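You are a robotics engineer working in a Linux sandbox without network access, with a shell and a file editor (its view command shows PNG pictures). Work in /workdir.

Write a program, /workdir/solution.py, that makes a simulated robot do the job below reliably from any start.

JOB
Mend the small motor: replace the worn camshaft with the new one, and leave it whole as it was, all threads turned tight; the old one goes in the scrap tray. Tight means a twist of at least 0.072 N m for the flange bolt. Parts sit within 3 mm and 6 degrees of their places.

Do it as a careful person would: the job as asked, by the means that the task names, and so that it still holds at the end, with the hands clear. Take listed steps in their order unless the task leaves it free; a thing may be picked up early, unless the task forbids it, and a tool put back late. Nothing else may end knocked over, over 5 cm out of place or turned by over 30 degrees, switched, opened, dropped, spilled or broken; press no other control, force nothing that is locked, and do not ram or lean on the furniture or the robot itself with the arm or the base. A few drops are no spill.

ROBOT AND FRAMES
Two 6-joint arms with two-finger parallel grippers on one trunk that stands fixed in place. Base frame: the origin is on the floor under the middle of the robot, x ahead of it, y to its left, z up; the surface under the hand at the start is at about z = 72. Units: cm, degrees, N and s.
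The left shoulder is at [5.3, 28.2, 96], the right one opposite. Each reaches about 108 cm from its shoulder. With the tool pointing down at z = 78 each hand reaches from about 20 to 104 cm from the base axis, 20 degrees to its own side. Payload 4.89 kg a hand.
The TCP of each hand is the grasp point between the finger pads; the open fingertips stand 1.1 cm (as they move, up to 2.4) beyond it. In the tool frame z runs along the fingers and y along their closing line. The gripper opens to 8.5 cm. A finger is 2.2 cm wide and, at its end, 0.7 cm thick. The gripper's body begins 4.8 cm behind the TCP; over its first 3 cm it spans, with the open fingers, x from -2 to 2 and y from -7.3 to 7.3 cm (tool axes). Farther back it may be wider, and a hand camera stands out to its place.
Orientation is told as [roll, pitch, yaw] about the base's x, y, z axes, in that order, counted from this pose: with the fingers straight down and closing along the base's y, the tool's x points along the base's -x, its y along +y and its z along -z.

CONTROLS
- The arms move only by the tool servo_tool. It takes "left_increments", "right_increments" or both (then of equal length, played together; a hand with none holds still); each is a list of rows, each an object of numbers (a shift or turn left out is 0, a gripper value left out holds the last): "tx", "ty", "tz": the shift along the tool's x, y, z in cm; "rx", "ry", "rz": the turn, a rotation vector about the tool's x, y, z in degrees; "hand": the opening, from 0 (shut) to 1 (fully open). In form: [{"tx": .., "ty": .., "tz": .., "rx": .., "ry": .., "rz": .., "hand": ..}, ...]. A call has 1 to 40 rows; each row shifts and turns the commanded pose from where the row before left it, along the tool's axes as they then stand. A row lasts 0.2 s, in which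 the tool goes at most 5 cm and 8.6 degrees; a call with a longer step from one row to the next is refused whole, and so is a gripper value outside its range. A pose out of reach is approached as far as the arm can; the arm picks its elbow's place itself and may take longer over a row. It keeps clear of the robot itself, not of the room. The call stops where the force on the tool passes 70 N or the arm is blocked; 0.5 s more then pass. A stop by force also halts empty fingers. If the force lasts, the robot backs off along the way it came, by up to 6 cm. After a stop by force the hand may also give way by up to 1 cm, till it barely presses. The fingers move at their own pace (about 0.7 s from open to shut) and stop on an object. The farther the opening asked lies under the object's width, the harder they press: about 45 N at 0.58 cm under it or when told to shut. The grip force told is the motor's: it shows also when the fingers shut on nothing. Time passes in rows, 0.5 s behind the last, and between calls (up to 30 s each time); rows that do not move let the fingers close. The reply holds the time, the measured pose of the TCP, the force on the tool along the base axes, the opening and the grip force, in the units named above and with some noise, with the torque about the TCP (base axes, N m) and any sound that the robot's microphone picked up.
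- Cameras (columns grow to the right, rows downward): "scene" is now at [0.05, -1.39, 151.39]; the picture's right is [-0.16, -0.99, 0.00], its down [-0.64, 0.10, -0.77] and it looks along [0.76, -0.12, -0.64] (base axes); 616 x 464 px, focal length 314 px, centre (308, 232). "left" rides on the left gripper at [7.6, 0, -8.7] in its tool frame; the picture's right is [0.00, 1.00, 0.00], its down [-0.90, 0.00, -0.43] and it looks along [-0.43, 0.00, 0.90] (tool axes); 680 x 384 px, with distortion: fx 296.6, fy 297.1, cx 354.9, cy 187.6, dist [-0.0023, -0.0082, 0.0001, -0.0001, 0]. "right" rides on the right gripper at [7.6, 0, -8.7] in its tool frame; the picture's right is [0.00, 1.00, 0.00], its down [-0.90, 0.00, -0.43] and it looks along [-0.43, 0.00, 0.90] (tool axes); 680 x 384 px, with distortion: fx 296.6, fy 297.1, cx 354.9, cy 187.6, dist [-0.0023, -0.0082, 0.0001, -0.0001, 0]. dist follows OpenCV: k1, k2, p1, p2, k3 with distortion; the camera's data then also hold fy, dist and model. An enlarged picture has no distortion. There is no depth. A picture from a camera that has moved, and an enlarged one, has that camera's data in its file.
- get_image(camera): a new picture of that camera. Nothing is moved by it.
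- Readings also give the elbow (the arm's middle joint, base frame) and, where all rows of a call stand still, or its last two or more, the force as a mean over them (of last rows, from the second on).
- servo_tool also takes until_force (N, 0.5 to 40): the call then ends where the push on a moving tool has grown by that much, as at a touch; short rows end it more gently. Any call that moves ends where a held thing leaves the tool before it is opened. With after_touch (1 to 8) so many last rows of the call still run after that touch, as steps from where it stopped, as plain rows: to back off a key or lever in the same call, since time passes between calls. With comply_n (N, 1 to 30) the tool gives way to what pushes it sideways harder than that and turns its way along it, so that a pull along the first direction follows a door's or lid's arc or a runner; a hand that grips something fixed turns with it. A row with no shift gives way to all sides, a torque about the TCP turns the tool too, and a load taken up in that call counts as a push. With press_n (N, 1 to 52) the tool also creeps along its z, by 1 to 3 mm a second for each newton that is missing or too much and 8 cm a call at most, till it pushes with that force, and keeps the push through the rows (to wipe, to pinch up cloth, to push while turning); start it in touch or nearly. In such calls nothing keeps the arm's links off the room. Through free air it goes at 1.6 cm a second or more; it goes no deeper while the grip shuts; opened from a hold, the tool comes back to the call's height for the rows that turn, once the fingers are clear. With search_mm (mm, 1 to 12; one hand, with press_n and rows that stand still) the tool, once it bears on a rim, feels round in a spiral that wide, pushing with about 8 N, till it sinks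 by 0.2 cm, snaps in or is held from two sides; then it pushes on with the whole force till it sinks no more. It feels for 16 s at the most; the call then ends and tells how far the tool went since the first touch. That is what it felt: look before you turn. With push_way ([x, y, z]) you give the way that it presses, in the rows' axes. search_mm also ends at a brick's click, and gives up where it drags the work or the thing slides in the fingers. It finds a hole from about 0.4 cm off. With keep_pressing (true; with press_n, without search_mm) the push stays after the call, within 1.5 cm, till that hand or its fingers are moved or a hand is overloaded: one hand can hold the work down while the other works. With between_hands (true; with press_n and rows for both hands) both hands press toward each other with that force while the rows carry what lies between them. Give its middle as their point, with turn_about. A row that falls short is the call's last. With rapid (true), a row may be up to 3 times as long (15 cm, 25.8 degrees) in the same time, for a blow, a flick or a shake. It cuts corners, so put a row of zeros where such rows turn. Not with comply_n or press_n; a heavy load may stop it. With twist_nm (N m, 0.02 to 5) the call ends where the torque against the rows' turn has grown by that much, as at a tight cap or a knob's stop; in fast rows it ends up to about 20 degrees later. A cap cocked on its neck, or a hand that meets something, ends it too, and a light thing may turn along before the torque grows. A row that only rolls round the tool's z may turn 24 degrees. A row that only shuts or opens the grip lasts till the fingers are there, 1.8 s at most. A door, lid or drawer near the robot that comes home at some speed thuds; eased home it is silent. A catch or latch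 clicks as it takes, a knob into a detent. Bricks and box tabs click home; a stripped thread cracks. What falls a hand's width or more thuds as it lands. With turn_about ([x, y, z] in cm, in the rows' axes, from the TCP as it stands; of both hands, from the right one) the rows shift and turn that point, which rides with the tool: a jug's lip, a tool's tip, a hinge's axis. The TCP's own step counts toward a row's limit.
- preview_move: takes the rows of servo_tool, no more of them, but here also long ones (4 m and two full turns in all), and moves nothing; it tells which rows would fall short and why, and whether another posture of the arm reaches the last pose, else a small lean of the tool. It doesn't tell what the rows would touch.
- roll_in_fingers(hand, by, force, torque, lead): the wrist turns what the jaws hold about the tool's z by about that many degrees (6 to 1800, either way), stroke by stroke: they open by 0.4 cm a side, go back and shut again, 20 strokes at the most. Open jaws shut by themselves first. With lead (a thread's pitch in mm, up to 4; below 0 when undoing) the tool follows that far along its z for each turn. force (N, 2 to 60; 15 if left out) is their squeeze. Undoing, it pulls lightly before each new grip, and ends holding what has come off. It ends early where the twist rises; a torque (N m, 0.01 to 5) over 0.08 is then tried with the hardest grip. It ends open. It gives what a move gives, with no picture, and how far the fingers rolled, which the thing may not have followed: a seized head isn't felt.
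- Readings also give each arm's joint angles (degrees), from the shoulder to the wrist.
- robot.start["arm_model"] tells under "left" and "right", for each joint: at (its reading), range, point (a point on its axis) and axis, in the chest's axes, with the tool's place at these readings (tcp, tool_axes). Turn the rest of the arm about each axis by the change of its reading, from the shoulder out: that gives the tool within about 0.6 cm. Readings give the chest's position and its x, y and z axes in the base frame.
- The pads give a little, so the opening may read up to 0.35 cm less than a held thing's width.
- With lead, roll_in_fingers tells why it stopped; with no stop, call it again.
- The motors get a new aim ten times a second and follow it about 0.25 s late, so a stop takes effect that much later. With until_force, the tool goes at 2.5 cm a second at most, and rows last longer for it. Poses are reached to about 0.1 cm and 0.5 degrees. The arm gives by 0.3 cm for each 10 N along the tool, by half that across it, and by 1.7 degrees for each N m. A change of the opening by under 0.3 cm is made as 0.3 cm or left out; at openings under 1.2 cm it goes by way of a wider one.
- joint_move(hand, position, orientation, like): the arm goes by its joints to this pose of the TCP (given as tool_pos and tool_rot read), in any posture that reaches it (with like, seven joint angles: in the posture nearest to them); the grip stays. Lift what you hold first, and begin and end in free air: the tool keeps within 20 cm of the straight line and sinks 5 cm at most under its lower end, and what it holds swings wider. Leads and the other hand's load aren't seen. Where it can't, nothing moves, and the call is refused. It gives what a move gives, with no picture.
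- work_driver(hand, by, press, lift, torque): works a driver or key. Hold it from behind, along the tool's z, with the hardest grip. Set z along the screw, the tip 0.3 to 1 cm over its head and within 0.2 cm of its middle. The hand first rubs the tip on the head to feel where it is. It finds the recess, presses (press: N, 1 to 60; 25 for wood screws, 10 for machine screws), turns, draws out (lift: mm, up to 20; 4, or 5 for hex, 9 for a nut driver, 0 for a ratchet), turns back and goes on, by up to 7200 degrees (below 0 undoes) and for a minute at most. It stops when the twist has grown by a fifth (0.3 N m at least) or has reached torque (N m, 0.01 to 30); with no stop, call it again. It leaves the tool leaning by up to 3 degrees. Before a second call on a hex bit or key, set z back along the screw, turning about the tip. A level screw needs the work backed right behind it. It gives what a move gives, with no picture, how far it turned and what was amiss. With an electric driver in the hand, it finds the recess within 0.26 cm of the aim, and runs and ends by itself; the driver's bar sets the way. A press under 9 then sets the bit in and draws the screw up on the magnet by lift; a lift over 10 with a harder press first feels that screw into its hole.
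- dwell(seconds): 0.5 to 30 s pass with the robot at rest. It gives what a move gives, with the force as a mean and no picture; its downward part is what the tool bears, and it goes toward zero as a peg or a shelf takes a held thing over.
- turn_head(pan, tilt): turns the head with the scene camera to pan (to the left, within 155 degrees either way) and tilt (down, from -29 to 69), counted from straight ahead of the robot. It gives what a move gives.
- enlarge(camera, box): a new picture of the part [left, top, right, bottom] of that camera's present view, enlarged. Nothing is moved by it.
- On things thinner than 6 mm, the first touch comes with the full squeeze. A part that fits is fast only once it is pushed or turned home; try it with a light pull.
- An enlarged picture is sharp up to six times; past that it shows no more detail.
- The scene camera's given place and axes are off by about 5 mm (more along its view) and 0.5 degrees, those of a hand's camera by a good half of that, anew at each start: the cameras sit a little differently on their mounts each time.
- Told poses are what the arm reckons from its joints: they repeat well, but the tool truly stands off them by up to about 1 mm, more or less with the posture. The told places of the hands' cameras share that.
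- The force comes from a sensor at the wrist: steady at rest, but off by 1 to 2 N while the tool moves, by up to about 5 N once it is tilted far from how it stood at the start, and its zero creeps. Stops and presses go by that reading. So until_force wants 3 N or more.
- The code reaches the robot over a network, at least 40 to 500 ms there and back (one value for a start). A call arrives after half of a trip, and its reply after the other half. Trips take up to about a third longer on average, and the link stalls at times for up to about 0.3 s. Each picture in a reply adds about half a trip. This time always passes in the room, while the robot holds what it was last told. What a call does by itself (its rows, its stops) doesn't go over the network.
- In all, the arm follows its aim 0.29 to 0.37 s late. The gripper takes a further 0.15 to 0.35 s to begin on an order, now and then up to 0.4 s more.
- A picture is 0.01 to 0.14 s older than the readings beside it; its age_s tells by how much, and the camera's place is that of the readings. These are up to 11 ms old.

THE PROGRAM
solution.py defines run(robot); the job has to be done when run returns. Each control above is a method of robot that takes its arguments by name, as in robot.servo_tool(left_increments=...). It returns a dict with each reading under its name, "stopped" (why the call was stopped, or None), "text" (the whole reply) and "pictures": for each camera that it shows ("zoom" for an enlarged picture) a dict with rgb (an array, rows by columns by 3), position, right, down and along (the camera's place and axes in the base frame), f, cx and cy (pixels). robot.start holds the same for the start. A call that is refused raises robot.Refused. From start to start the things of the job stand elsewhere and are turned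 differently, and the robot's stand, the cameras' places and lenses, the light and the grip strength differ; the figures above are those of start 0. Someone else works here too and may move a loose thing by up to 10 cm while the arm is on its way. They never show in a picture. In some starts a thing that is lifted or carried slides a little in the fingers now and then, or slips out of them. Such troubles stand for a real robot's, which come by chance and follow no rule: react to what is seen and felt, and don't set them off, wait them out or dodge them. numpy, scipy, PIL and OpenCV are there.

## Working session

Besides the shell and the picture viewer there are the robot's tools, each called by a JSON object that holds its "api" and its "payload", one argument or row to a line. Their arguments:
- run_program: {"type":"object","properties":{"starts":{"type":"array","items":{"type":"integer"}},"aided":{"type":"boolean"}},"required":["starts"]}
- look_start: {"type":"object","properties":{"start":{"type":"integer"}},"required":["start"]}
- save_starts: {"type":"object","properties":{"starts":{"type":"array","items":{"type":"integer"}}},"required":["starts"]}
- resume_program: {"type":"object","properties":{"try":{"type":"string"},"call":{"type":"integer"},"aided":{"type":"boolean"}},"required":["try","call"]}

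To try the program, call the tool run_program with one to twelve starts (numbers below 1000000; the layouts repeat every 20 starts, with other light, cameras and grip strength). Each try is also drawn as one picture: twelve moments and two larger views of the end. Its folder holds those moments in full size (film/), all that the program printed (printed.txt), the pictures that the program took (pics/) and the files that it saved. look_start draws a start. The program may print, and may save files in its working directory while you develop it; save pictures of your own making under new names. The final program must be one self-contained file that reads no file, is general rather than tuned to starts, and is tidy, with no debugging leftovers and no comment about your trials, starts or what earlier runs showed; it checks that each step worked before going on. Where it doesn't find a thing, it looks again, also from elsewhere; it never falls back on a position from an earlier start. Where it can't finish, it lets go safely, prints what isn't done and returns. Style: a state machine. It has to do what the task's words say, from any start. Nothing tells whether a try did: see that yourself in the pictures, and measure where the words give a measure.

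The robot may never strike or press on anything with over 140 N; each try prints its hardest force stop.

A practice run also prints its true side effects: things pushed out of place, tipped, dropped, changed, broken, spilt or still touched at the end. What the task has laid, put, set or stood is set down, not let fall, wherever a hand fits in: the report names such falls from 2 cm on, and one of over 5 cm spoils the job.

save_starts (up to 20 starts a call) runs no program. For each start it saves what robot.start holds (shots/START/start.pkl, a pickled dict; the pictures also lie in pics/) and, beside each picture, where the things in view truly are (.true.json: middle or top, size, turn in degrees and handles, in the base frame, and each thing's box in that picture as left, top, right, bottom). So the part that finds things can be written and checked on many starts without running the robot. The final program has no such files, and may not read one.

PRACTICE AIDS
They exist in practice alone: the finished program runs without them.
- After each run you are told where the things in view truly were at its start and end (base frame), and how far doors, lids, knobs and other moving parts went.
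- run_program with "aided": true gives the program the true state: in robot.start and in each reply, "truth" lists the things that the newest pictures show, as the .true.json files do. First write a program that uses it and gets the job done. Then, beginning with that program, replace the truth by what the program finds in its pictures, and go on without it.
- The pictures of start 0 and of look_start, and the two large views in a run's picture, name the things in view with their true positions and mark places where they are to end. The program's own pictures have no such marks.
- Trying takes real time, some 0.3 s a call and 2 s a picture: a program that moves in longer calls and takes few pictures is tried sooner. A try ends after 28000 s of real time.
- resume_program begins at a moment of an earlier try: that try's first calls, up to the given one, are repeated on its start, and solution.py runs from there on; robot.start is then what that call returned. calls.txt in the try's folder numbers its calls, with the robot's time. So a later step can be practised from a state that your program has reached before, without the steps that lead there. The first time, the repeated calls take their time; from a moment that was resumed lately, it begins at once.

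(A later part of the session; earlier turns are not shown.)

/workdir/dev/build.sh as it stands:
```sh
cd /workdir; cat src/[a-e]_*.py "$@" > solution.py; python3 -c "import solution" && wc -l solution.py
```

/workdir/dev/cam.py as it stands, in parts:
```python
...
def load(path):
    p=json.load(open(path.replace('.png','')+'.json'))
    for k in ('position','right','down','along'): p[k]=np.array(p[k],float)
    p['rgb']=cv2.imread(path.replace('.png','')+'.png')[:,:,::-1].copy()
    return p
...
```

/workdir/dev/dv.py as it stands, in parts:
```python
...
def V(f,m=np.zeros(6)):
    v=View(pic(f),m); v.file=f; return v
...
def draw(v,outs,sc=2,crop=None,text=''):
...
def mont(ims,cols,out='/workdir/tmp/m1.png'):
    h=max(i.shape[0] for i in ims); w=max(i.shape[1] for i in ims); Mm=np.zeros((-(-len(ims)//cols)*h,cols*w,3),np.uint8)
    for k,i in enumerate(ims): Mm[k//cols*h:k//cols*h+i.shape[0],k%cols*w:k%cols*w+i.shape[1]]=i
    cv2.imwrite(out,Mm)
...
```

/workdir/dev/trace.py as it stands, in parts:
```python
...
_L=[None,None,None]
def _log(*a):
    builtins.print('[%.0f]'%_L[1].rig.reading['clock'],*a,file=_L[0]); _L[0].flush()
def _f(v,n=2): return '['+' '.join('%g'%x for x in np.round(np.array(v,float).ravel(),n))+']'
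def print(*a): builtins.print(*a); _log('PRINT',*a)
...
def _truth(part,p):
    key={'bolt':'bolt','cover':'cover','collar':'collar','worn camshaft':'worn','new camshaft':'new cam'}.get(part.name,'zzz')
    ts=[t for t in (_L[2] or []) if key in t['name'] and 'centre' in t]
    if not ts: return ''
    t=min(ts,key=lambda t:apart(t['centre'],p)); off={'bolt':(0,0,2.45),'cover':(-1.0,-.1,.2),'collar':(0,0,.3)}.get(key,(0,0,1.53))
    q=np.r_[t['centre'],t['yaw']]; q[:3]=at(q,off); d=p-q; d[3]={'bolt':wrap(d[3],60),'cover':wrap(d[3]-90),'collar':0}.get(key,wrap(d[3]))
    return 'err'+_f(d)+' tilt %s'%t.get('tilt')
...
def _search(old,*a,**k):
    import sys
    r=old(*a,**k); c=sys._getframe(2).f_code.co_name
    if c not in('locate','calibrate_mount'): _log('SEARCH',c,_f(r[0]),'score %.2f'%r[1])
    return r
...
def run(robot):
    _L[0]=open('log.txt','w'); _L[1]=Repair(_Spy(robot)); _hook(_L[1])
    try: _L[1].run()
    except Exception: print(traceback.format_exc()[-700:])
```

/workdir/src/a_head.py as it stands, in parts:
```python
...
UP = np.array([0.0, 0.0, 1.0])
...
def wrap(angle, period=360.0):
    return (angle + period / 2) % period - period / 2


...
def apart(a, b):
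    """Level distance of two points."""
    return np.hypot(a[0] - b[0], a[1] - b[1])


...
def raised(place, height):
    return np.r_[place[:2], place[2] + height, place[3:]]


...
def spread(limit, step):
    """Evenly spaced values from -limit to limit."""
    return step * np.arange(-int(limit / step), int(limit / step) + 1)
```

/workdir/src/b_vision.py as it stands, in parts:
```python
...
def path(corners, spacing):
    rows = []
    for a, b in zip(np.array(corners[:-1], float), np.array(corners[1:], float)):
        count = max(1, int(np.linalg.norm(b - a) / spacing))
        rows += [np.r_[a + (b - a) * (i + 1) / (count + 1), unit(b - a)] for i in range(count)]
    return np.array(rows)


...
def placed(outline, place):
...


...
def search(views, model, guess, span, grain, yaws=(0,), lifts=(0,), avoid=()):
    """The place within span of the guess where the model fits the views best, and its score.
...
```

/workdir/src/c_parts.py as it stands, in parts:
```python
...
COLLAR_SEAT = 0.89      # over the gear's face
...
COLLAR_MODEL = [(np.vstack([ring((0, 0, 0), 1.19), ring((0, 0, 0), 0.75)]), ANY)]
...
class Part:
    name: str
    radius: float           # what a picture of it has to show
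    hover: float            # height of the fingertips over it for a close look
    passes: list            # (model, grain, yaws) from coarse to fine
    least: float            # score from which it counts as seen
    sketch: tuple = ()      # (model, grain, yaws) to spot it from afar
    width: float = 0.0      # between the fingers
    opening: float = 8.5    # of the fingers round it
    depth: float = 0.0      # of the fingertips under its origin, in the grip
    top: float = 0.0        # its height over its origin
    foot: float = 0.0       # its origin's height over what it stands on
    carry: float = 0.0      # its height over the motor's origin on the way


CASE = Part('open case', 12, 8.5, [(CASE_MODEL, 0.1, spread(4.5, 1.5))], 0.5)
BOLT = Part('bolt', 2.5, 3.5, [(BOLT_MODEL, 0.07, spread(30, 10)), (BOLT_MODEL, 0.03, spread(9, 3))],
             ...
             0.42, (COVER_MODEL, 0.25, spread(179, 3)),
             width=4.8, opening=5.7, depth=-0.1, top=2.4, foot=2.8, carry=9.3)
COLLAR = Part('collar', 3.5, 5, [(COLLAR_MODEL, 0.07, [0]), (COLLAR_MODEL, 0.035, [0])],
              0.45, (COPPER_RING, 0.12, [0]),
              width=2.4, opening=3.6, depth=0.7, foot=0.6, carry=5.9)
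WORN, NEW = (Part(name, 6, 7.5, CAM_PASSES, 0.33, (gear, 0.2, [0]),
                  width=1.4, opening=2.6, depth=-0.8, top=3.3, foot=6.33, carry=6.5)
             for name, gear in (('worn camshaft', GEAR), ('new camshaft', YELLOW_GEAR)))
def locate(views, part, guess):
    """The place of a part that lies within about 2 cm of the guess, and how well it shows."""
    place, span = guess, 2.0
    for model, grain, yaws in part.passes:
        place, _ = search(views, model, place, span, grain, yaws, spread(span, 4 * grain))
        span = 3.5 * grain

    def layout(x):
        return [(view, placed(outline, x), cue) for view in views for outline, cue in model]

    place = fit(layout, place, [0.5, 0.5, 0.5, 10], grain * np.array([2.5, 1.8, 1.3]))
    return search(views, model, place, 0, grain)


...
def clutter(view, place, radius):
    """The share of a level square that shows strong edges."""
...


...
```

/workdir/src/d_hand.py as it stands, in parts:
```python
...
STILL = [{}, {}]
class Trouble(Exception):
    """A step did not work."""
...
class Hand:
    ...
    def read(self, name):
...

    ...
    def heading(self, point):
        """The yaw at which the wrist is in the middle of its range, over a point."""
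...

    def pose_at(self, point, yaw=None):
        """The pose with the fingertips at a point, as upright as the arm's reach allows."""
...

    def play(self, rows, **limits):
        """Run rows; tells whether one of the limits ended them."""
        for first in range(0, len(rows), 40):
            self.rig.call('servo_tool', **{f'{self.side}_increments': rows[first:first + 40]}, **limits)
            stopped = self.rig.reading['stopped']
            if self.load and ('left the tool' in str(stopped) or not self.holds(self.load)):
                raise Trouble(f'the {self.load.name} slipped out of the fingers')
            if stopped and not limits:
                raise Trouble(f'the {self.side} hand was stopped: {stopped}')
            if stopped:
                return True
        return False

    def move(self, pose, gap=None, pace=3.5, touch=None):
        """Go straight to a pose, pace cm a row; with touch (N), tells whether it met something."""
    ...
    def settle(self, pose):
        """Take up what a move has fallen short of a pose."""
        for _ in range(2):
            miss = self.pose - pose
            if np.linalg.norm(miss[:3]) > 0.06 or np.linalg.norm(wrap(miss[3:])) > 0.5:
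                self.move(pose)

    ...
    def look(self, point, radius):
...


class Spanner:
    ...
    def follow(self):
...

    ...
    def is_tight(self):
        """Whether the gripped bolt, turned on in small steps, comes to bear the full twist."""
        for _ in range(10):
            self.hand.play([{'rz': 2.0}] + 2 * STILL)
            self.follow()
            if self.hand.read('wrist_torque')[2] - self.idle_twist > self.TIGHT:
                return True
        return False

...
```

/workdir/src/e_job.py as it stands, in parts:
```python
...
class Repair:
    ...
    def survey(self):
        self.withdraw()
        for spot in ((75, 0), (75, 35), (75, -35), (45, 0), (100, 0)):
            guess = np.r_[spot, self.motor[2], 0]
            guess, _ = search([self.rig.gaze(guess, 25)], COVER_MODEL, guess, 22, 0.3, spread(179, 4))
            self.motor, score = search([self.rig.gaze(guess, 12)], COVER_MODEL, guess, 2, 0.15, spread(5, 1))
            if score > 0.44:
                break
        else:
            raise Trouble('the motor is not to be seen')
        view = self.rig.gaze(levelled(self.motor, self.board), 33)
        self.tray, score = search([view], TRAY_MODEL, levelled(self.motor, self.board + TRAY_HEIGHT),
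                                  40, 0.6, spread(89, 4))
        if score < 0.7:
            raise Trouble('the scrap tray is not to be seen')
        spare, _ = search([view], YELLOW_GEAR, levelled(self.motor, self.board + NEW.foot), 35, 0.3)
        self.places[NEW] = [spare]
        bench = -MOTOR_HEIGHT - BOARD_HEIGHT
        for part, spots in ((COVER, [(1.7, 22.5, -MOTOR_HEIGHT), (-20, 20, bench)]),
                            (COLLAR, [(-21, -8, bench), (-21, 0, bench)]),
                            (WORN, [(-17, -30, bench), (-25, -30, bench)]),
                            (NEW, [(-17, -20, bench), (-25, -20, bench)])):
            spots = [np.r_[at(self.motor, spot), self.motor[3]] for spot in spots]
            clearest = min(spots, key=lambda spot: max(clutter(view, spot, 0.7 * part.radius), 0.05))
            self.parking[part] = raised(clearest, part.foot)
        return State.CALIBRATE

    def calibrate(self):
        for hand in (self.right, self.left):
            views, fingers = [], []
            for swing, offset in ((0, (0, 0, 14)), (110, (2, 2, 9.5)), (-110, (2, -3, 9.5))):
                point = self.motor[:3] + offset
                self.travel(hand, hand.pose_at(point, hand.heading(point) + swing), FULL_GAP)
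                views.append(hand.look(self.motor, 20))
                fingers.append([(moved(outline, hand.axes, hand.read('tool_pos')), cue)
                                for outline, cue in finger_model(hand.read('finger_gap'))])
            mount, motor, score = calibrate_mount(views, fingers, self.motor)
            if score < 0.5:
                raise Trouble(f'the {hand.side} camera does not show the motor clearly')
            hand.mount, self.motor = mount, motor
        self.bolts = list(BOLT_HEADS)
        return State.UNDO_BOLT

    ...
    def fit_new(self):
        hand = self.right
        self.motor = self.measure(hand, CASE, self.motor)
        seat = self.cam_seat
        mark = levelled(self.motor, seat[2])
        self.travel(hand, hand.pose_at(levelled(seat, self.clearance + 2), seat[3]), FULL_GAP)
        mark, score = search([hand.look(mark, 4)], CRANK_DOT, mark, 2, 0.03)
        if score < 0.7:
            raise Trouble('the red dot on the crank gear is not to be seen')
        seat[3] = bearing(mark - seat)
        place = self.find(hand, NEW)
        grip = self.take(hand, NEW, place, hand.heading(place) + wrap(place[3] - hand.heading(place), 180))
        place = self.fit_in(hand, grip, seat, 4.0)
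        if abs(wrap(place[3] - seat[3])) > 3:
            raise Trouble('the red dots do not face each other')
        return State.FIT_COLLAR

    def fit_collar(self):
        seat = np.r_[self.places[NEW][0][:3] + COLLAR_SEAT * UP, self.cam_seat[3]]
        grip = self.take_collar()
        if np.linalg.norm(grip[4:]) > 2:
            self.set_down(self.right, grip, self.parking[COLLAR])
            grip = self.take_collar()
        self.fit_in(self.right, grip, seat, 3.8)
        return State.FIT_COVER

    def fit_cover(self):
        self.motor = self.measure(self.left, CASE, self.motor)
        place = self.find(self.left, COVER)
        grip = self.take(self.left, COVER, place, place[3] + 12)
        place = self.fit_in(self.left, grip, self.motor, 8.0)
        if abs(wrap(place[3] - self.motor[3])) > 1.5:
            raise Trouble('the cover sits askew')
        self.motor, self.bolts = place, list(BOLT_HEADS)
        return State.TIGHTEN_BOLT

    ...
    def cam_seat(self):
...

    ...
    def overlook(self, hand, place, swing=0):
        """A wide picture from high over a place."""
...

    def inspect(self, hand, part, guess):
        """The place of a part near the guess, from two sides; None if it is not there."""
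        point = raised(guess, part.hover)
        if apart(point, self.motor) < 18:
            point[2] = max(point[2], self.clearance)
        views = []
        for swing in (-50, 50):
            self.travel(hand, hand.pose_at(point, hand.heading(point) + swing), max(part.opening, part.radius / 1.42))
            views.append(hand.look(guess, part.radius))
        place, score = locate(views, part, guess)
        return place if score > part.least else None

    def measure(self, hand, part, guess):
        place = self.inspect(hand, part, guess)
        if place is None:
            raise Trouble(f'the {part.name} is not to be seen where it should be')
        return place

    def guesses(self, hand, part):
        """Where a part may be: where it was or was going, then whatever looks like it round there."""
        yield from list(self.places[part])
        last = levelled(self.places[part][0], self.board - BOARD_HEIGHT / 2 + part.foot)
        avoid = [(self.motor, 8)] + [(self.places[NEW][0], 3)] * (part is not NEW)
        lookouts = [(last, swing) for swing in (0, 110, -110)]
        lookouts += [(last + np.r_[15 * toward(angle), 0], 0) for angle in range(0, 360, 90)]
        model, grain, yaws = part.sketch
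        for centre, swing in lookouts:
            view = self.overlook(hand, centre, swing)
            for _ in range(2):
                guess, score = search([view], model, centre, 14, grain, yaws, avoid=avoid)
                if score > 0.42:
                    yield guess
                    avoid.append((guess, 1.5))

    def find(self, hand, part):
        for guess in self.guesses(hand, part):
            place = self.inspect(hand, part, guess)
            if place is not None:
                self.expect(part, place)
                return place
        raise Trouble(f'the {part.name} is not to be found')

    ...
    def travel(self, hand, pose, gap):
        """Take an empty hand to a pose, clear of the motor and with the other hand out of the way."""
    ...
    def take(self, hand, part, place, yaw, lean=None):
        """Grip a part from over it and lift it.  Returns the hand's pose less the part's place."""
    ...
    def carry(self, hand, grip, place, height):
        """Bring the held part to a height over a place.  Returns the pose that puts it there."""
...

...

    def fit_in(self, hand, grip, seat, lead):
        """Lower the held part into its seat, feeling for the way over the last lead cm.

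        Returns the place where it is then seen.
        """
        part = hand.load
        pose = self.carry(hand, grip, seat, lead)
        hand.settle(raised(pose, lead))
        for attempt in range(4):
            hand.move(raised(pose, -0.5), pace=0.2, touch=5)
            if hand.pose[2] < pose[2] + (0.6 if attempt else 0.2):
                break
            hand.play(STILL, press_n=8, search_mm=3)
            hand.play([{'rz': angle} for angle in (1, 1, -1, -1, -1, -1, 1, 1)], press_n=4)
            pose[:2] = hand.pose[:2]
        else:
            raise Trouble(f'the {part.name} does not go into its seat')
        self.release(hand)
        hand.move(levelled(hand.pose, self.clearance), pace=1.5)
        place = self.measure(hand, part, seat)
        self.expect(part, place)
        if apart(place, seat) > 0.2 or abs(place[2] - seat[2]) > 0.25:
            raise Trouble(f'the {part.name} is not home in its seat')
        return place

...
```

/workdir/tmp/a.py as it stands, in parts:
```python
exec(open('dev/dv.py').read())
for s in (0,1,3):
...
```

```bash
cd /workdir && grep -B8 -A3 "arm was blocked" runs/010_start2/log.txt | cut -c1-220 | head -30; grep -B7 -A1 "held thing left" runs/010_start19/log.txt | cut -c1-220 | head -20; tail -45 runs/010_start2/log.txt | grep -v 'look<\|move<travel\|send_home\|settle' | cut -c1-200
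```

```text
[971]    r move<travel 16 [72.32 17.91 93.08] [83.5 0.9 -1.1] F [-0.7 -0.3 1] T 0.02 gap 3.6  hardest press of base, trunk or arm so far: 65 N
[972]    r look<inspect 2 [72.31 17.91 93.06] [83.4 0.9 -1] F [-0.6 -0.2 0.8] T 0.02 gap 3.6  hardest press of base, trunk or arm so far: 65 N
[972] LOCATE collar [72.68 16.46 73.02 75.86] d [0.34 -1.44 -0.38 0] score 0.31 err[-1.62 15.16 -12.28 0] tilt 1 0.3s
[972] SEARCH guesses [85.3 24.98 73.39 75.86] score 0.56
[976]    r move<travel 17 [83.12 23.76 93.06] [-0.8 13.8 -21.4] F [0.8 0.4 0.1] T 0.04 gap 3.6  right hand out of reach, approached as far as the arm can: row 14 (row 14: joint 3 at its end (1 is at the sho
[979]    r move<travel 8 [85.41 24.93 79.33] [-17.5 15.9 -25] F [0.8 1.1 0.5] T 0.01 gap 3.6  the right forearm leant on something, up to 31 N | hardest press of base, trunk or arm so far: 65 N
[980]    r look<inspect 2 [85.41 24.94 79.32] [-17.4 15.9 -25] F [1 1.3 0.5] T 0.0 gap 3.6  the right forearm leant on something, up to 33 N | hardest press of base, trunk or arm so far: 65 N
[984]    r move<travel 16 [85.59 25.22 79.35] [75.8 16.1 -24.9] F [0.4 1.2 0.2] T -0.01 gap 3.6  the right forearm leant on something, up to 69 N | hardest press of base, trunk or arm so far: 68 N | stops so
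[984] PRINT Trying to put the thrust collar back: the right hand was stopped: stopped in row 16 (right hand): the arm was blocked (forearm on something outside); the commanded pose is now the measured one.
[986] == FIT_COLLAR
[988]    r move<travel 7 [85.37 25.04 88.59] [75.8 16.4 -25.3] F [0.6 0.8 0.3] T 0.01 gap 3.6  right hand out of reach, approached as far as the arm can: row 5 (row 5: joint 3 at its end (1 is at the shoul
[992]    r move<travel 17 [74.1 1.13 93.05] [-27.5 0.1 -0.2] F [-0.8 -0.1 1.1] T 0.02 gap 3.6  hardest press of base, trunk or arm so far: 68 N | stops so far: 1
[1012] SEARCH guesses [65.87 -6.12 73.35 75.97] score 0.29
[1015]    r move<travel 9 [66.14 -19.27 99.94] [8.9 0.1 0.1] F [-0.4 0.1 0.2] T 0.0 gap 8.47  
[1016]    r look<overlook 2 [66.13 -19.26 99.93] [8.9 0.1 0.1] F [-0.3 0.2 0.2] T 0.01 gap 8.47  
[1016] SEARCH guesses [79.67 -28.44 73.35 75.97] score 0.44
[1019]    r move<travel 11 [79.71 -28.45 93.09] [-49.7 -0.1 -0.2] F [-0.2 -0.1 0] T 0.01 gap 3.6  
[1022]    r move<travel 8 [79.81 -28.47 79.04] [-49.8 -0.4 -0.2] F [1.3 -1.4 14.1] T 0.06 gap 3.95  
[1023]    r look<inspect 2 [79.81 -28.46 79.03] [-49.8 -0.2 -0.3] F [0.7 -0.9 13.9] T 0.06 gap 3.95  
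[1025]    r move<travel 16 [79.7 -28.34 78.44] [-19.2 -0.2 -0] F [-1.1 0.1 3.7] T -0.01 gap 3.75  stopped in row 6 (right hand): the held thing left the tool
[1025] PRINT Trying to put the thrust collar back: the right hand was stopped: stopped in row 6 (right hand): the held thing left the tool; the commanded pose is now the measured one.
[1027] == FIT_COLLAR
[1073] SEARCH guesses [79.9 -16.9 73.39 75.86] score 0.35
[1073] SEARCH guesses [79.9 -16.9 73.39 75.86] score 0.35
[1073] PRINT Trying to put the thrust collar back: the collar is not to be found.
[1075] == FIT_COLLAR
[1084] LOCATE collar [74.4 1.61 85.21 75.86] d [0.27 0.51 -0.22 -0] score 0.52 err[0 0.01 -0.09 0] tilt 1 0.4s
[1086]    r move<take 1 [74.49 1.57 92.99] [77.8 -0 -0.2] F [-0.4 -0.6 0.9] T 0.01 gap 3.55  hardest press of base, trunk or arm so far: 68 N | stops so far: 1
[1088]    r move<take 7 [74.32 1.64 86.21] [78.2 -0 -0.2] F [-0.8 -0.5 1.1] T 0.03 gap 3.55  hardest press of base, trunk or arm so far: 68 N | stops so far: 1
[1090] SEARCH take [74.4 1.58 85.21 77.93] score 0.60
[1092]    r move<take 3 [74.36 1.73 85.07] [78.2 0.4 -0.2] F [-0.5 -0.2 2] T 0.03 gap 3.55 {'until_force': 5} hardest press of base, trunk or arm so far: 68 N | stops so far: 1
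[1094]    r move<take 8 [74.43 1.58 84.46] [78.2 -0 -0.2] F [0.1 0.1 1.5] T 0.03 gap 3.55 {'until_force': 3} hardest press of base, trunk or arm so far: 68 N | stops so far: 1
[1096]    r grip<take 1 [74.42 1.57 84.45] [78.2 -0.1 0.2] F [-0.8 0 1.8] T 0.03 gap 2.35  hardest press of base, trunk or arm so far: 68 N | stops so far: 1
[1099]    r move<take 13 [74.41 1.57 87.45] [78.2 -0.1 0.2] F [-0.2 -0.3 0.5] T 0.0 gap 2.35 {'until_force': 15} hardest press of base, trunk or arm so far: 68 N | stops so far: 1
[1101]    r move<take 7 [74.39 1.59 92.84] [78.2 -0 0.3] F [-0.4 -0.2 0.4] T -0.01 gap 2.35  hardest press of base, trunk or arm so far: 68 N | stops so far: 1
[1102]    r move<carry 1 [74.19 1.1 92.88] [76 -0 -0.2] F [0.1 0.5 0.7] T 0.01 gap 2.35  hardest press of base, trunk or arm so far: 68 N | stops so far: 1
[1104]    r move<carry 6 [74.11 1.12 88.49] [76 -0 0.2] F [-0.8 -0.6 1.2] T 0.03 gap 2.35  hardest press of base, trunk or arm so far: 68 N | stops so far: 1
[1106]    r move<fit_in 22 [74.09 1.11 87.45] [76 -0.1 0.3] F [-0.9 0.2 2.1] T 0.02 gap 2.35 {'until_force': 5} hardest press of base, trunk or arm so far: 68 N | stops so far: 1 | stopped in row 8 (r
[1123]    r fit_in<fit_collar 2 [73.94 1.32 87.44] [75.2 -0.2 -0.1] F [1.2 -1.3 10.6] T 0.0 gap 2.35 {'press_n': 8, 'search_mm': 3} the right tool went since the first touch: [-0.19, 0.18, -0.01] | ha
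[1126]    r fit_in<fit_collar 8 [73.88 1.36 87.45] [76.4 0 -0] F [-0.3 -0.9 4.3] T 0.01 gap 2.35 {'press_n': 4} hardest press of base, trunk or arm so far: 68 N | stops so far: 1
[1127]    r move<fit_in 17 [73.91 1.38 87.42] [75.9 0.1 -0] F [-1.1 -0.8 1] T 0.01 gap 2.35 {'until_force': 5} hardest press of base, trunk or arm so far: 68 N | stops so far: 1 | stopped in row 4 (ri
[1144]    r fit_in<fit_collar 2 [73.82 1.52 87.42] [75 -0.3 0.2] F [-0.1 -1.4 10.8] T -0.01 gap 2.35 {'press_n': 8, 'search_mm': 3} the right tool went since the first touch: [-0.02, 0.22, 0.02] | har
[1146]    r fit_in<fit_collar 8 [73.74 1.59 87.45] [76.1 -0.3 0.2] F [0 -0.9 3.3] T 0.0 gap 2.35 {'press_n': 4} hardest press of base, trunk or arm so far: 68 N | stops so far: 1
[1148]    r move<fit_in 17 [73.77 1.56 87.42] [76.1 -0.3 0.2] F [0.4 -0.6 2.2] T 0.01 gap 2.35 {'until_force': 5} hardest press of base, trunk or arm so far: 68 N | stops so far: 1 | stopped in row 4 
[1165]    r fit_in<fit_collar 2 [73.81 1.84 87.42] [75.3 -0.2 -0] F [0 -1.4 8.2] T 0.0 gap 2.35 {'press_n': 8, 'search_mm': 3} the right tool went since the first touch: [-0.03, 0.29, 0.04] | hardest 
[1167]    r fit_in<fit_collar 8 [73.77 1.8 87.42] [76.1 -0.4 0.1] F [-0.5 0 3.6] T 0.01 gap 2.35 {'press_n': 4} hardest press of base, trunk or arm so far: 68 N | stops so far: 1
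[1169]    r move<fit_in 17 [73.81 1.75 87.42] [76.1 -0.2 0] F [-0.5 0.2 1.3] T 0.01 gap 2.35 {'until_force': 5} hardest press of base, trunk or arm so far: 68 N | stops so far: 1 | stopped in row 3 (r
[1186]    r fit_in<fit_collar 2 [73.79 2.04 87.46] [75.5 -0.3 0.5] F [-0.1 -0.7 9] T 0.01 gap 2.35 {'press_n': 8, 'search_mm': 3} the right tool went since the first touch: [0.01, 0.22, 0.02] | hardes
[1188]    r fit_in<fit_collar 8 [73.73 2.09 87.47] [76.1 -0 0.2] F [-0.3 -1.1 3.6] T 0.01 gap 2.35 {'press_n': 4} hardest press of base, trunk or arm so far: 68 N | stops so far: 1
[1188] PRINT Trying to put the thrust collar back: the collar does not go into its seat.
[1192]    r move<free_hands 7 [73.78 2.03 92.68] [76 -0 0.3] F [0 -0.1 0.7] T 0.01 gap 2.35  hardest press of base, trunk or arm so far: 68 N | stops so far: 1
[1196]    r move<carry 14 [52.65 -3.49 92.77] [76.1 -0 0.3] F [-0.3 0.1 0.5] T 0.01 gap 2.35  hardest press of base, trunk or arm so far: 68 N | stops so far: 1
[1199]    r move<carry 13 [52.73 -3.64 73.85] [76.1 -0 -0.2] F [-0.2 -0.3 1.3] T 0.03 gap 2.35  hardest press of base, trunk or arm so far: 68 N | stops so far: 1
[1203]    r move<set_down 27 [52.74 -3.63 71.99] [76.1 -0 -0.1] F [0.3 0.5 2.8] T 0.04 gap 2.35 {'until_force': 4} hardest press of base, trunk or arm so far: 68 N | stops so far: 1 | stopped in row 1
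[1204]    r grip<release 1 [52.74 -3.63 72] [76.1 -0 -0.1] F [0 0.4 2.2] T 0.03 gap 3.65  hardest press of base, trunk or arm so far: 68 N | stops so far: 1
[1206]    r move<set_down 5 [52.69 -3.63 74.71] [76.1 -0 -0.1] F [0 0.2 0.5] T 0.0 gap 3.65  hardest press of base, trunk or arm so far: 68 N | stops so far: 1
[1206] == WITHDRAW
[1212] PRINT Not done: put the thrust collar back; put the cover back; tighten the bolts.
```

View /workdir/runs/010_start2/film.png

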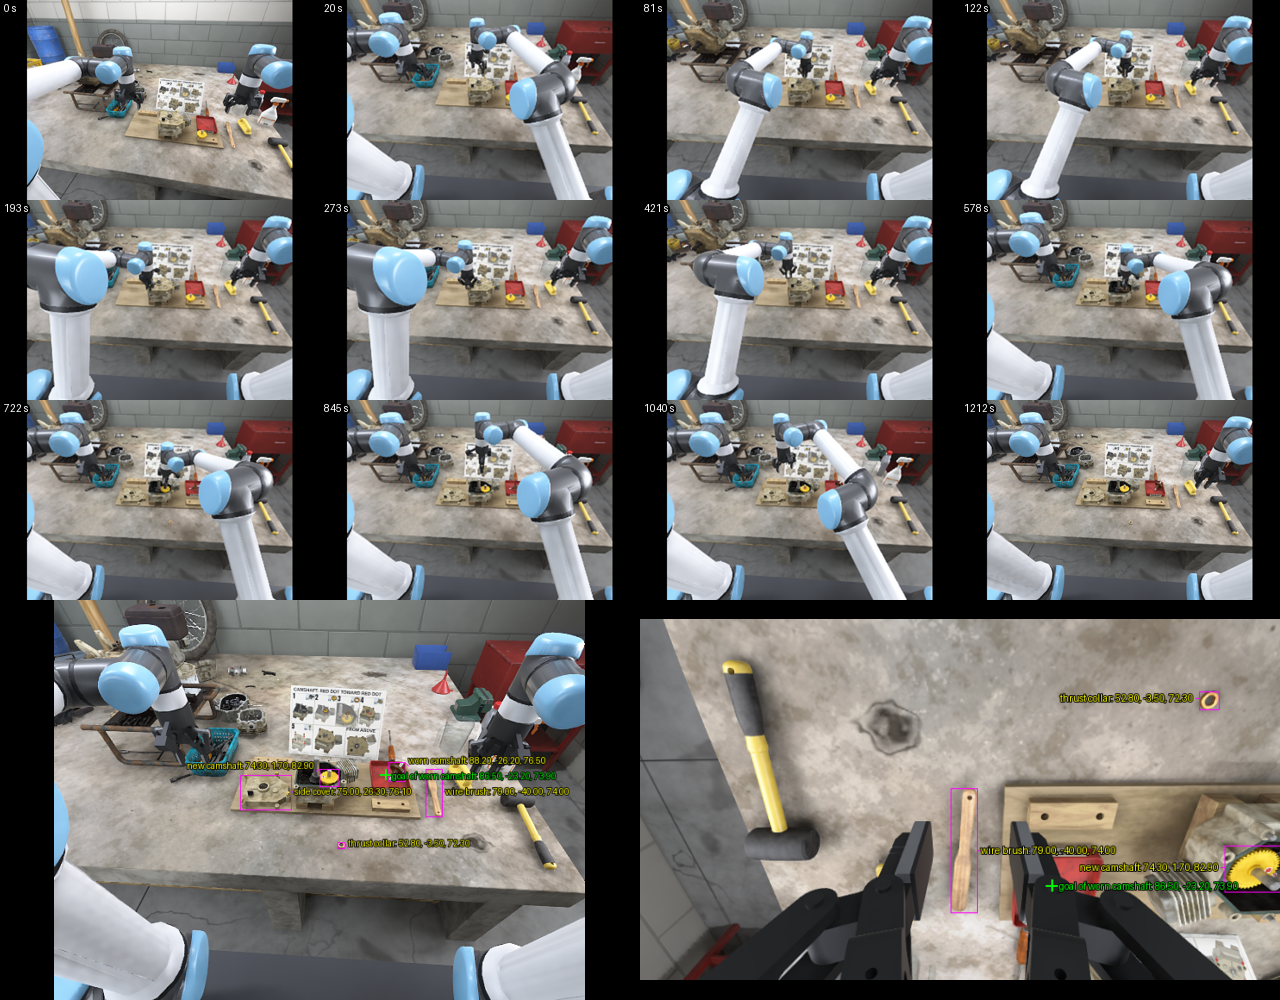

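```bash
cd /workdir && cat > solution.py <<'EOF'
def run(robot):
    r=robot.get_image(camera='right')
    print([t for t in r['truth'] if 'new' in t['name']])
    print(robot.start['right_tool_pos'],robot.start['right_tool_rot'])
    robot.enlarge(camera='right',box=[200,80,520,300])
EOF
```

```text
(no output)
```

{"api": "resume_program", "payload": {
  "try": "010_start3",
  "call": 362,
  "aided": true
}}

```text
start 3: the program ran to its end; ended at 857 s after 2 calls; force stops 0; side effects: cc cam is still touched; picture: runs/011_start3/film.png
truly, at the start (base frame, cm): new camshaft middle [70.5, -17.5, 78.7], turned 10.0 degrees; side cover middle [75.4, 5.0, 87.4], turned -90.0 degrees; flange bolt middle [67.8, 12.6, 86.1], turned -90.0 degrees; flange bolt middle [71.5, -4.1, 86.1], turned -90.0 degrees; flange bolt middle [83.0, 1.8, 86.1], turned -90.0 degrees; flange bolt middle [81.1, 14.1, 86.1], turned -90.0 degrees; scrap tray top [86.5, -23.2, 73.9], turned -90.0 degrees; wire brush middle [79.0, -40.0, 74.0], turned -6.0 degrees; scrap tray middle [86.5, -23.2, 75.1], turned -90.0 degrees; scrubbing brush middle [88.7, -53.0, 76.2], turned 5.0 degrees; small motor middle [76.5, 2.4, 82.7], turned -90.0 degrees
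truly, at the end (base frame, cm): new camshaft middle [74.1, 1.4, 85.8], turned 75.0 degrees; thrust collar middle [52.6, -1.8, 72.3], turned -167.0 degrees; side cover middle [75.4, 27.7, 76.1], turned -90.0 degrees; flange bolt middle [67.8, 35.4, 75.9], turned -120.0 degrees; flange bolt middle [71.4, 18.6, 75.9], turned -159.0 degrees; flange bolt middle [82.9, 24.4, 75.9], turned -79.0 degrees; flange bolt middle [81.1, 36.7, 75.9], turned -33.0 degrees; worn camshaft middle [86.3, -23.4, 76.5], turned -88.0 degrees; scrap tray top [86.5, -23.2, 73.9], turned -90.0 degrees; small motor middle [76.5, 2.4, 82.7], turned -90.0 degrees; engine board middle [81.5, 3.0, 74.4], turned -90.0 degrees; scrap tray middle [86.5, -23.2, 75.1], turned -90.0 degrees; camshaft leaflet middle [109.5, 7.1, 85.3], turned -92.0 degrees
[{'name': 'new camshaft', 'centre': [74.1, 1.4, 85.8], 'size': [6.5, 6.5, 9.6], 'yaw': 75.0, 'tilt': 0, 'foot_top_z': [81.0, 90.6]}]
[74.07, 1.17, 91.79] [0.1, 0.1, 75.4]
```

```bash
cd /workdir && cat >> dev/dv.py <<'EOF'
def mounts(d):
    ms=[np.array(re.search(r'\[([^\]]*)\]',l.split('calibrate_mount')[1]).group(1).split(),float) for l in open(f'/workdir/runs/{d}/log.txt') if 'calibrate_mount' in l]
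    return {'right':ms[-2],'left':ms[-1]}
def locs(d,name):
    """(views, guess, place, line) of each LOCATE of that part in a try"""
    calls=[(float(l.split()[1]),int(l.split()[0])) for l in open(f'/workdir/runs/{d}/calls.txt') if 'enlarge' in l or 'get_image' in l]
    m=mounts(d)
    h='right'
    for l in open(f'/workdir/runs/{d}/log.txt'):
        if ' look<' in l: h='left' if ' l look' in l else 'right'
        if 'LOCATE '+name in l:
            t=float(l[1:l.index(']')]); b=[np.array(x.split(),float) for x in re.findall(r'\[([^\]]*)\]',l)[1:3]]
            ks=[k for tt,k in calls if tt<t+2.5][-2:]
            yield [V(pfile(d,k),m[h]) for k in ks],b[0]-b[1],b[0],l.strip()
def pfile(d,k):
    order=[int(l.split()[0]) for l in open(f'/workdir/runs/{d}/calls.txt') if 'enlarge' in l or 'get_image' in l]
    fs=sorted((f for f in glob.glob(f'/workdir/runs/{d}/pics/*.png') if not os.path.basename(f).startswith('000_')),key=lambda f:int(os.path.basename(f).split('_')[0]))
    return fs[order.index(k)]
EOF
ls runs/010_start19/pics | tail -4; cat > tmp/t1.py <<'EOF'
exec(open('dev/dv.py').read())
ims=[]
for s in (0,1,2,15,19,3):
    for vs,g,p,l in list(locs(f'010_start{s}','collar'))[:4]:
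        if g[2]<80: continue
        g=g.copy(); g[2]=85.3
        lifts=np.arange(-.6,2.5,.15)
        sc=[search(vs,COLLAR_MODEL,g,.3,.035,lifts=[z])[1] for z in lifts]
        print(s,l[:7],' '.join('%2d'%(100*x) for x in sc))
        if len(ims)<12 and float(l[1:l.index(']')])>750: ims+=[draw(v,[placed(COLLAR_MODEL[0][0],g)],crop=300,text=str(s)) for v in vs]
print(lifts)
mont(ims,4)
EOF
python3 tmp/t1.py
```

```text
604_zoom.json
604_zoom.png
610_zoom.json
610_zoom.png
0 [646] L 40 44 57 60 59 58 50 40 39 39 36 33 27 26 28 27 28 35 36 38 36
0 [907] L 41 49 56 57 57 54 45 35 38 34 32 33 33 35 36 34 38 42 45 48 46
0 [922] L 38 47 56 58 56 54 46 36 37 35 33 32 33 35 36 35 36 41 43 49 44
1 [552] L 39 45 54 56 57 56 49 39 35 36 34 30 25 25 26 26 29 32 34 34 31
1 [780] L 37 43 54 57 54 52 43 33 35 31 29 30 31 31 33 34 35 40 43 44 40
2 [568] L 40 48 57 58 59 59 49 38 39 41 39 35 28 26 26 26 31 38 38 40 31
2 [799] L 37 44 53 55 56 53 49 38 37 37 37 32 30 33 38 37 37 44 46 50 45
2 [812] L 38 48 55 56 55 53 47 36 37 38 36 33 30 33 37 37 38 44 48 50 44
15 [589] L 41 47 56 59 61 55 45 39 40 38 34 29 29 30 28 32 35 40 41 39 32
15 [824] L 43 49 56 61 60 55 47 37 38 38 33 29 30 31 33 32 38 43 43 46 40
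19 [590] L 38 46 55 58 59 58 51 40 40 42 40 36 32 27 28 27 34 39 40 40 37
19 [824] L 38 46 54 56 58 54 47 39 38 39 37 34 31 37 37 38 41 49 50 50 44
19 [837] L 39 48 56 57 58 53 45 36 39 39 37 33 30 36 37 36 40 46 49 49 45
3 [680] L 41 48 56 59 60 57 48 40 41 42 37 33 27 30 31 29 34 41 41 40 33
3 [1119]  31 33 34 29 27 27 23 23 21 23 26 26 25 28 31 31 38 46 48 49 41
[-0.6  -0.45 -0.3  -0.15  0.    0.15  0.3   0.45  0.6   0.75  0.9   1.05  1.2   1.35  1.5   1.65  1.8   1.95  2.1   2.25  2.4 ]
```

View /workdir/tmp/m1.png

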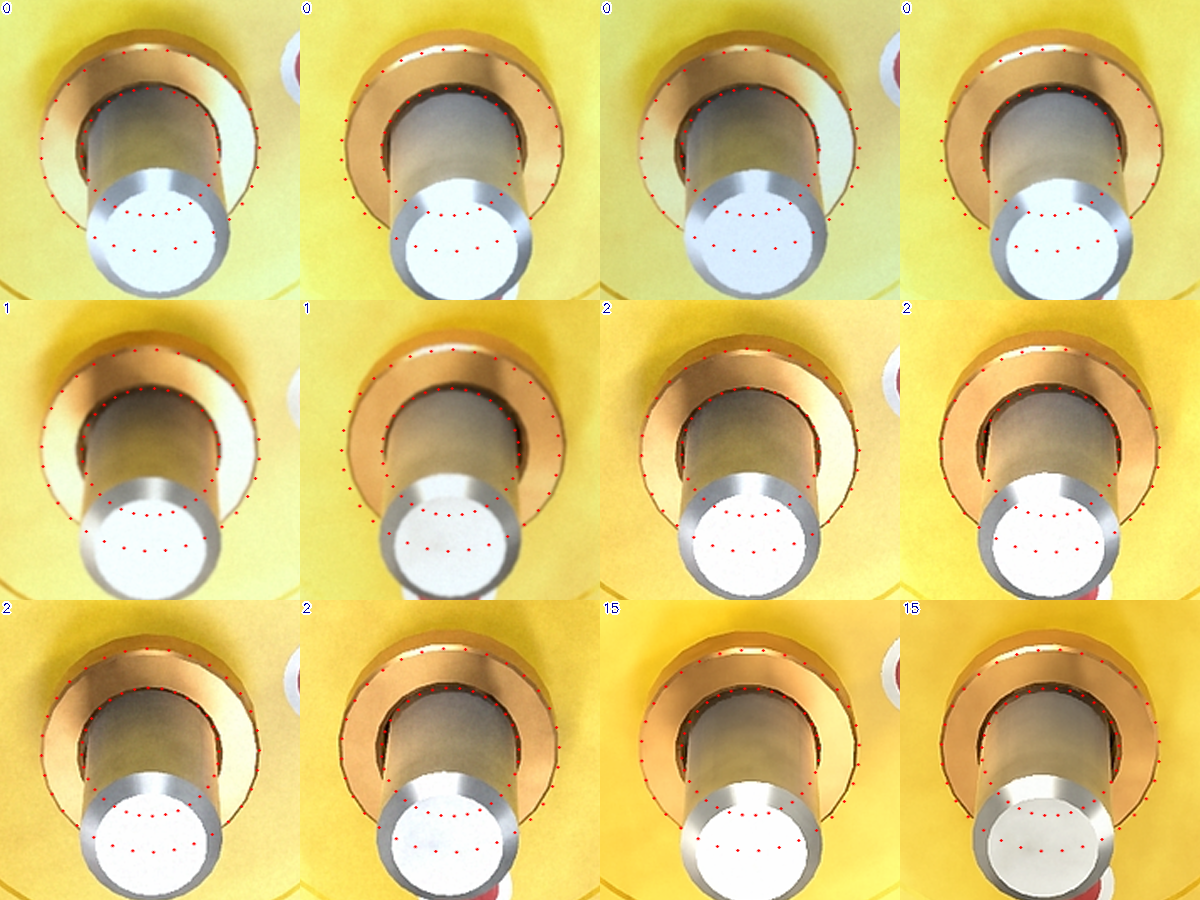

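```bash
cd /workdir && python3 - <<'EOF'
import re
def sub(f,a,b):
    s=open(f).read(); assert s.count(a)==1,(f,a,s.count(a)); open(f,'w').write(s.replace(a,b))
C='src/c_parts.py'; D='src/d_hand.py'; E='src/e_job.py'
sub(C,"place, _ = search(views, model, place, span, grain, yaws, spread(span, 4 * grain))",
      "place, _ = search(views, model, place, span, grain, yaws, spread(min(span, 1.2), 4 * grain))")
sub(C,"""    carry: float = 0.0      # its height over the motor's origin on the way
""","""    carry: float = 0.0      # its height over the motor's origin on the way
    lead: float = 0.0       # height over its seat from which it is felt in
    push: float = 0.0       # N, to seat it
""")
sub(C,"top=2.4, foot=2.8, carry=9.3)","top=2.4, foot=2.8, carry=9.8, lead=8.8, push=14)")
sub(C,"foot=0.6, carry=5.9)","foot=0.6, carry=6.2, lead=4.2, push=5)")
sub(C,"foot=6.33, carry=6.5)","foot=6.33, carry=6.5, lead=5, push=6)")
sub(D,"""        for _ in range(10):
            self.hand.play([{'rz': 2.0}] + 2 * STILL)
            self.follow()
            if self.hand.read('wrist_torque')[2] - self.idle_twist > self.TIGHT:
                return True
""","""        twists = [0.0]
        for _ in range(12):
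            self.hand.play([{'rz': 2.0}] + 2 * STILL)
            self.follow()
            twists.append(self.hand.read('wrist_torque')[2] - self.idle_twist)
            if np.mean(twists[-2:]) > self.TIGHT:
                return True
""")
sub(D,"if np.linalg.norm(miss[:3]) > 0.06 or np.linalg.norm(wrap(miss[3:])) > 0.5:","if np.linalg.norm(miss[:3]) > 0.08 or np.linalg.norm(wrap(miss[3:])) > 0.7:")
sub(E,"max(clutter(view, spot, 0.7 * part.radius), 0.05))","max(clutter(view, spot, 0.7 * part.radius), 0.1))")
sub(E,"""            hand.mount, self.motor = mount, motor
""","""            self.places[NEW][0][:2] += (motor - self.motor)[:2]
            hand.mount, self.motor = mount, motor
""")
sub(E,"""        grip = self.take(hand, NEW, place, hand.heading(place) + wrap(place[3] - hand.heading(place), 180))
        place = self.fit_in(hand, grip, seat, 4.0)
""","""        grip = self.take(hand, NEW, place, hand.heading(place) + wrap(place[3] - hand.heading(place), 180))
        place = self.fit_in(hand, grip, seat)
""")
sub(E,"""        seat = np.r_[self.places[NEW][0][:3] + COLLAR_SEAT * UP, self.cam_seat[3]]
""","""        seat = raised(self.cam_seat, COLLAR_SEAT)
        seat[:2] = self.measure(self.right, NEW, self.cam_seat)[:2]
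""")
sub(E,"self.fit_in(self.right, grip, seat, 3.8)","self.fit_in(self.right, grip, seat)")
sub(E,"self.fit_in(self.left, grip, self.motor, 8.0)","self.fit_in(self.left, grip, self.motor)")
s=open(E).read()
a=s.index("    def inspect(self"); b=s.index("    def measure(self")
s=s[:a]+'''    def inspect(self, hand, part, guess):
        """The place of a part near the guess, seen from two sides; None if it is not there."""
        for _ in range(3):
            point = raised(guess, part.hover)
            if apart(point, self.motor) < 18:
                point[2] = max(point[2], self.clearance)
            views = []
            for swing in (-50, 50):
                pose = hand.pose_at(point, hand.heading(point) + swing)
                self.travel(hand, pose, max(part.opening, 0.7 * part.radius))
                views.append(hand.look(guess, part.radius))
            place, score = locate(views, part, guess)
            if score < part.least:
                break
            if apart(place, guess) < 1.2:
                return place
            guess = place
        return None

'''+s[b:]
a=s.index("        model, grain, yaws = part.sketch"); b=s.index("    def find(self")
s=s[:a]+'''        model, grain, yaws = part.sketch
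        for centre, swing in lookouts:
            if not hand.reaches(centre):
                continue
            view = self.overlook(hand, centre, swing)
            for _ in range(3):
                guess, _ = search([view], model, centre, 14, grain, yaws, avoid=avoid)
                avoid.append((guess, 1.5))
                guess, score = locate([hand.look(guess, part.radius + 1)], part, guess)
                if score > part.least and hand.reaches(guess):
                    yield guess
                    break

'''+s[b:]
s=s.replace("avoid = [(self.motor, 8)] + [(self.places[NEW][0], 3)] * (part is not NEW)","avoid = [(self.motor, 8), (self.tray, 8)] + [(self.places[NEW][0], 3)] * (part is not NEW)")
a=s.index("    def fit_in(self"); b=s.index("        else:\n            raise Trouble(f'the {part.name} does not go into")
s=s[:a]+'''    def held_place(self, hand, grip):
        """Where the held part is seen; it may have slid down between the fingers."""
        guess = (hand.pose - grip)[:4]
        model, grain, _ = hand.load.passes[-1]
        view = hand.look(guess, hand.load.radius)
        return search([view], model, guess, 0.09, grain, spread(2, 1), spread(1, 0.08) - 0.6)[0]

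    def fit_in(self, hand, grip, seat):
        """Feel the held part into its seat.  Returns the place where it is then seen."""
        part = hand.load
        pose = self.carry(hand, grip, seat, part.lead)
        hand.settle(raised(pose, part.lead))
        for _ in range(4):
            hand.move(raised(pose, -0.8), pace=0.2, touch=part.push)
            if self.held_place(hand, grip)[2] < seat[2] + 0.35:
                break
            hand.play(STILL, press_n=part.push + 3, search_mm=3)
            hand.play([{'rz': angle} for angle in (1, 1, -1, -1, -1, -1, 1, 1)], press_n=part.push)
            pose[:2] = hand.pose[:2]
'''+s[b:]
open(E,'w').write(s)
sub(D,"""    def play(self, rows, **limits):""","""    def reaches(self, point):
        return np.linalg.norm(self.pose_at(raised(point, 12))[4:]) < 5

    def play(self, rows, **limits):""")
T='dev/trace.py'
sub(T,"""    if c not in('locate','calibrate_mount'): _log('SEARCH',c,_f(r[0]),'score %.2f'%r[1])""",
"""    ld=_L[1].left.load or _L[1].right.load
    if c not in('locate','calibrate_mount'): _log('SEARCH',c,_f(r[0]),'d',_f(r[0]-a[2]),'score %.2f'%r[1],_truth(ld,r[0]) if ld else '')""")
sub(T,"""    except Exception: print(traceback.format_exc()[-700:])""","""    except Exception: print(traceback.format_exc()[-700:])
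    _log('END')""")
EOF
sh dev/build.sh dev/trace.py
```

```text
1103 solution.py
```

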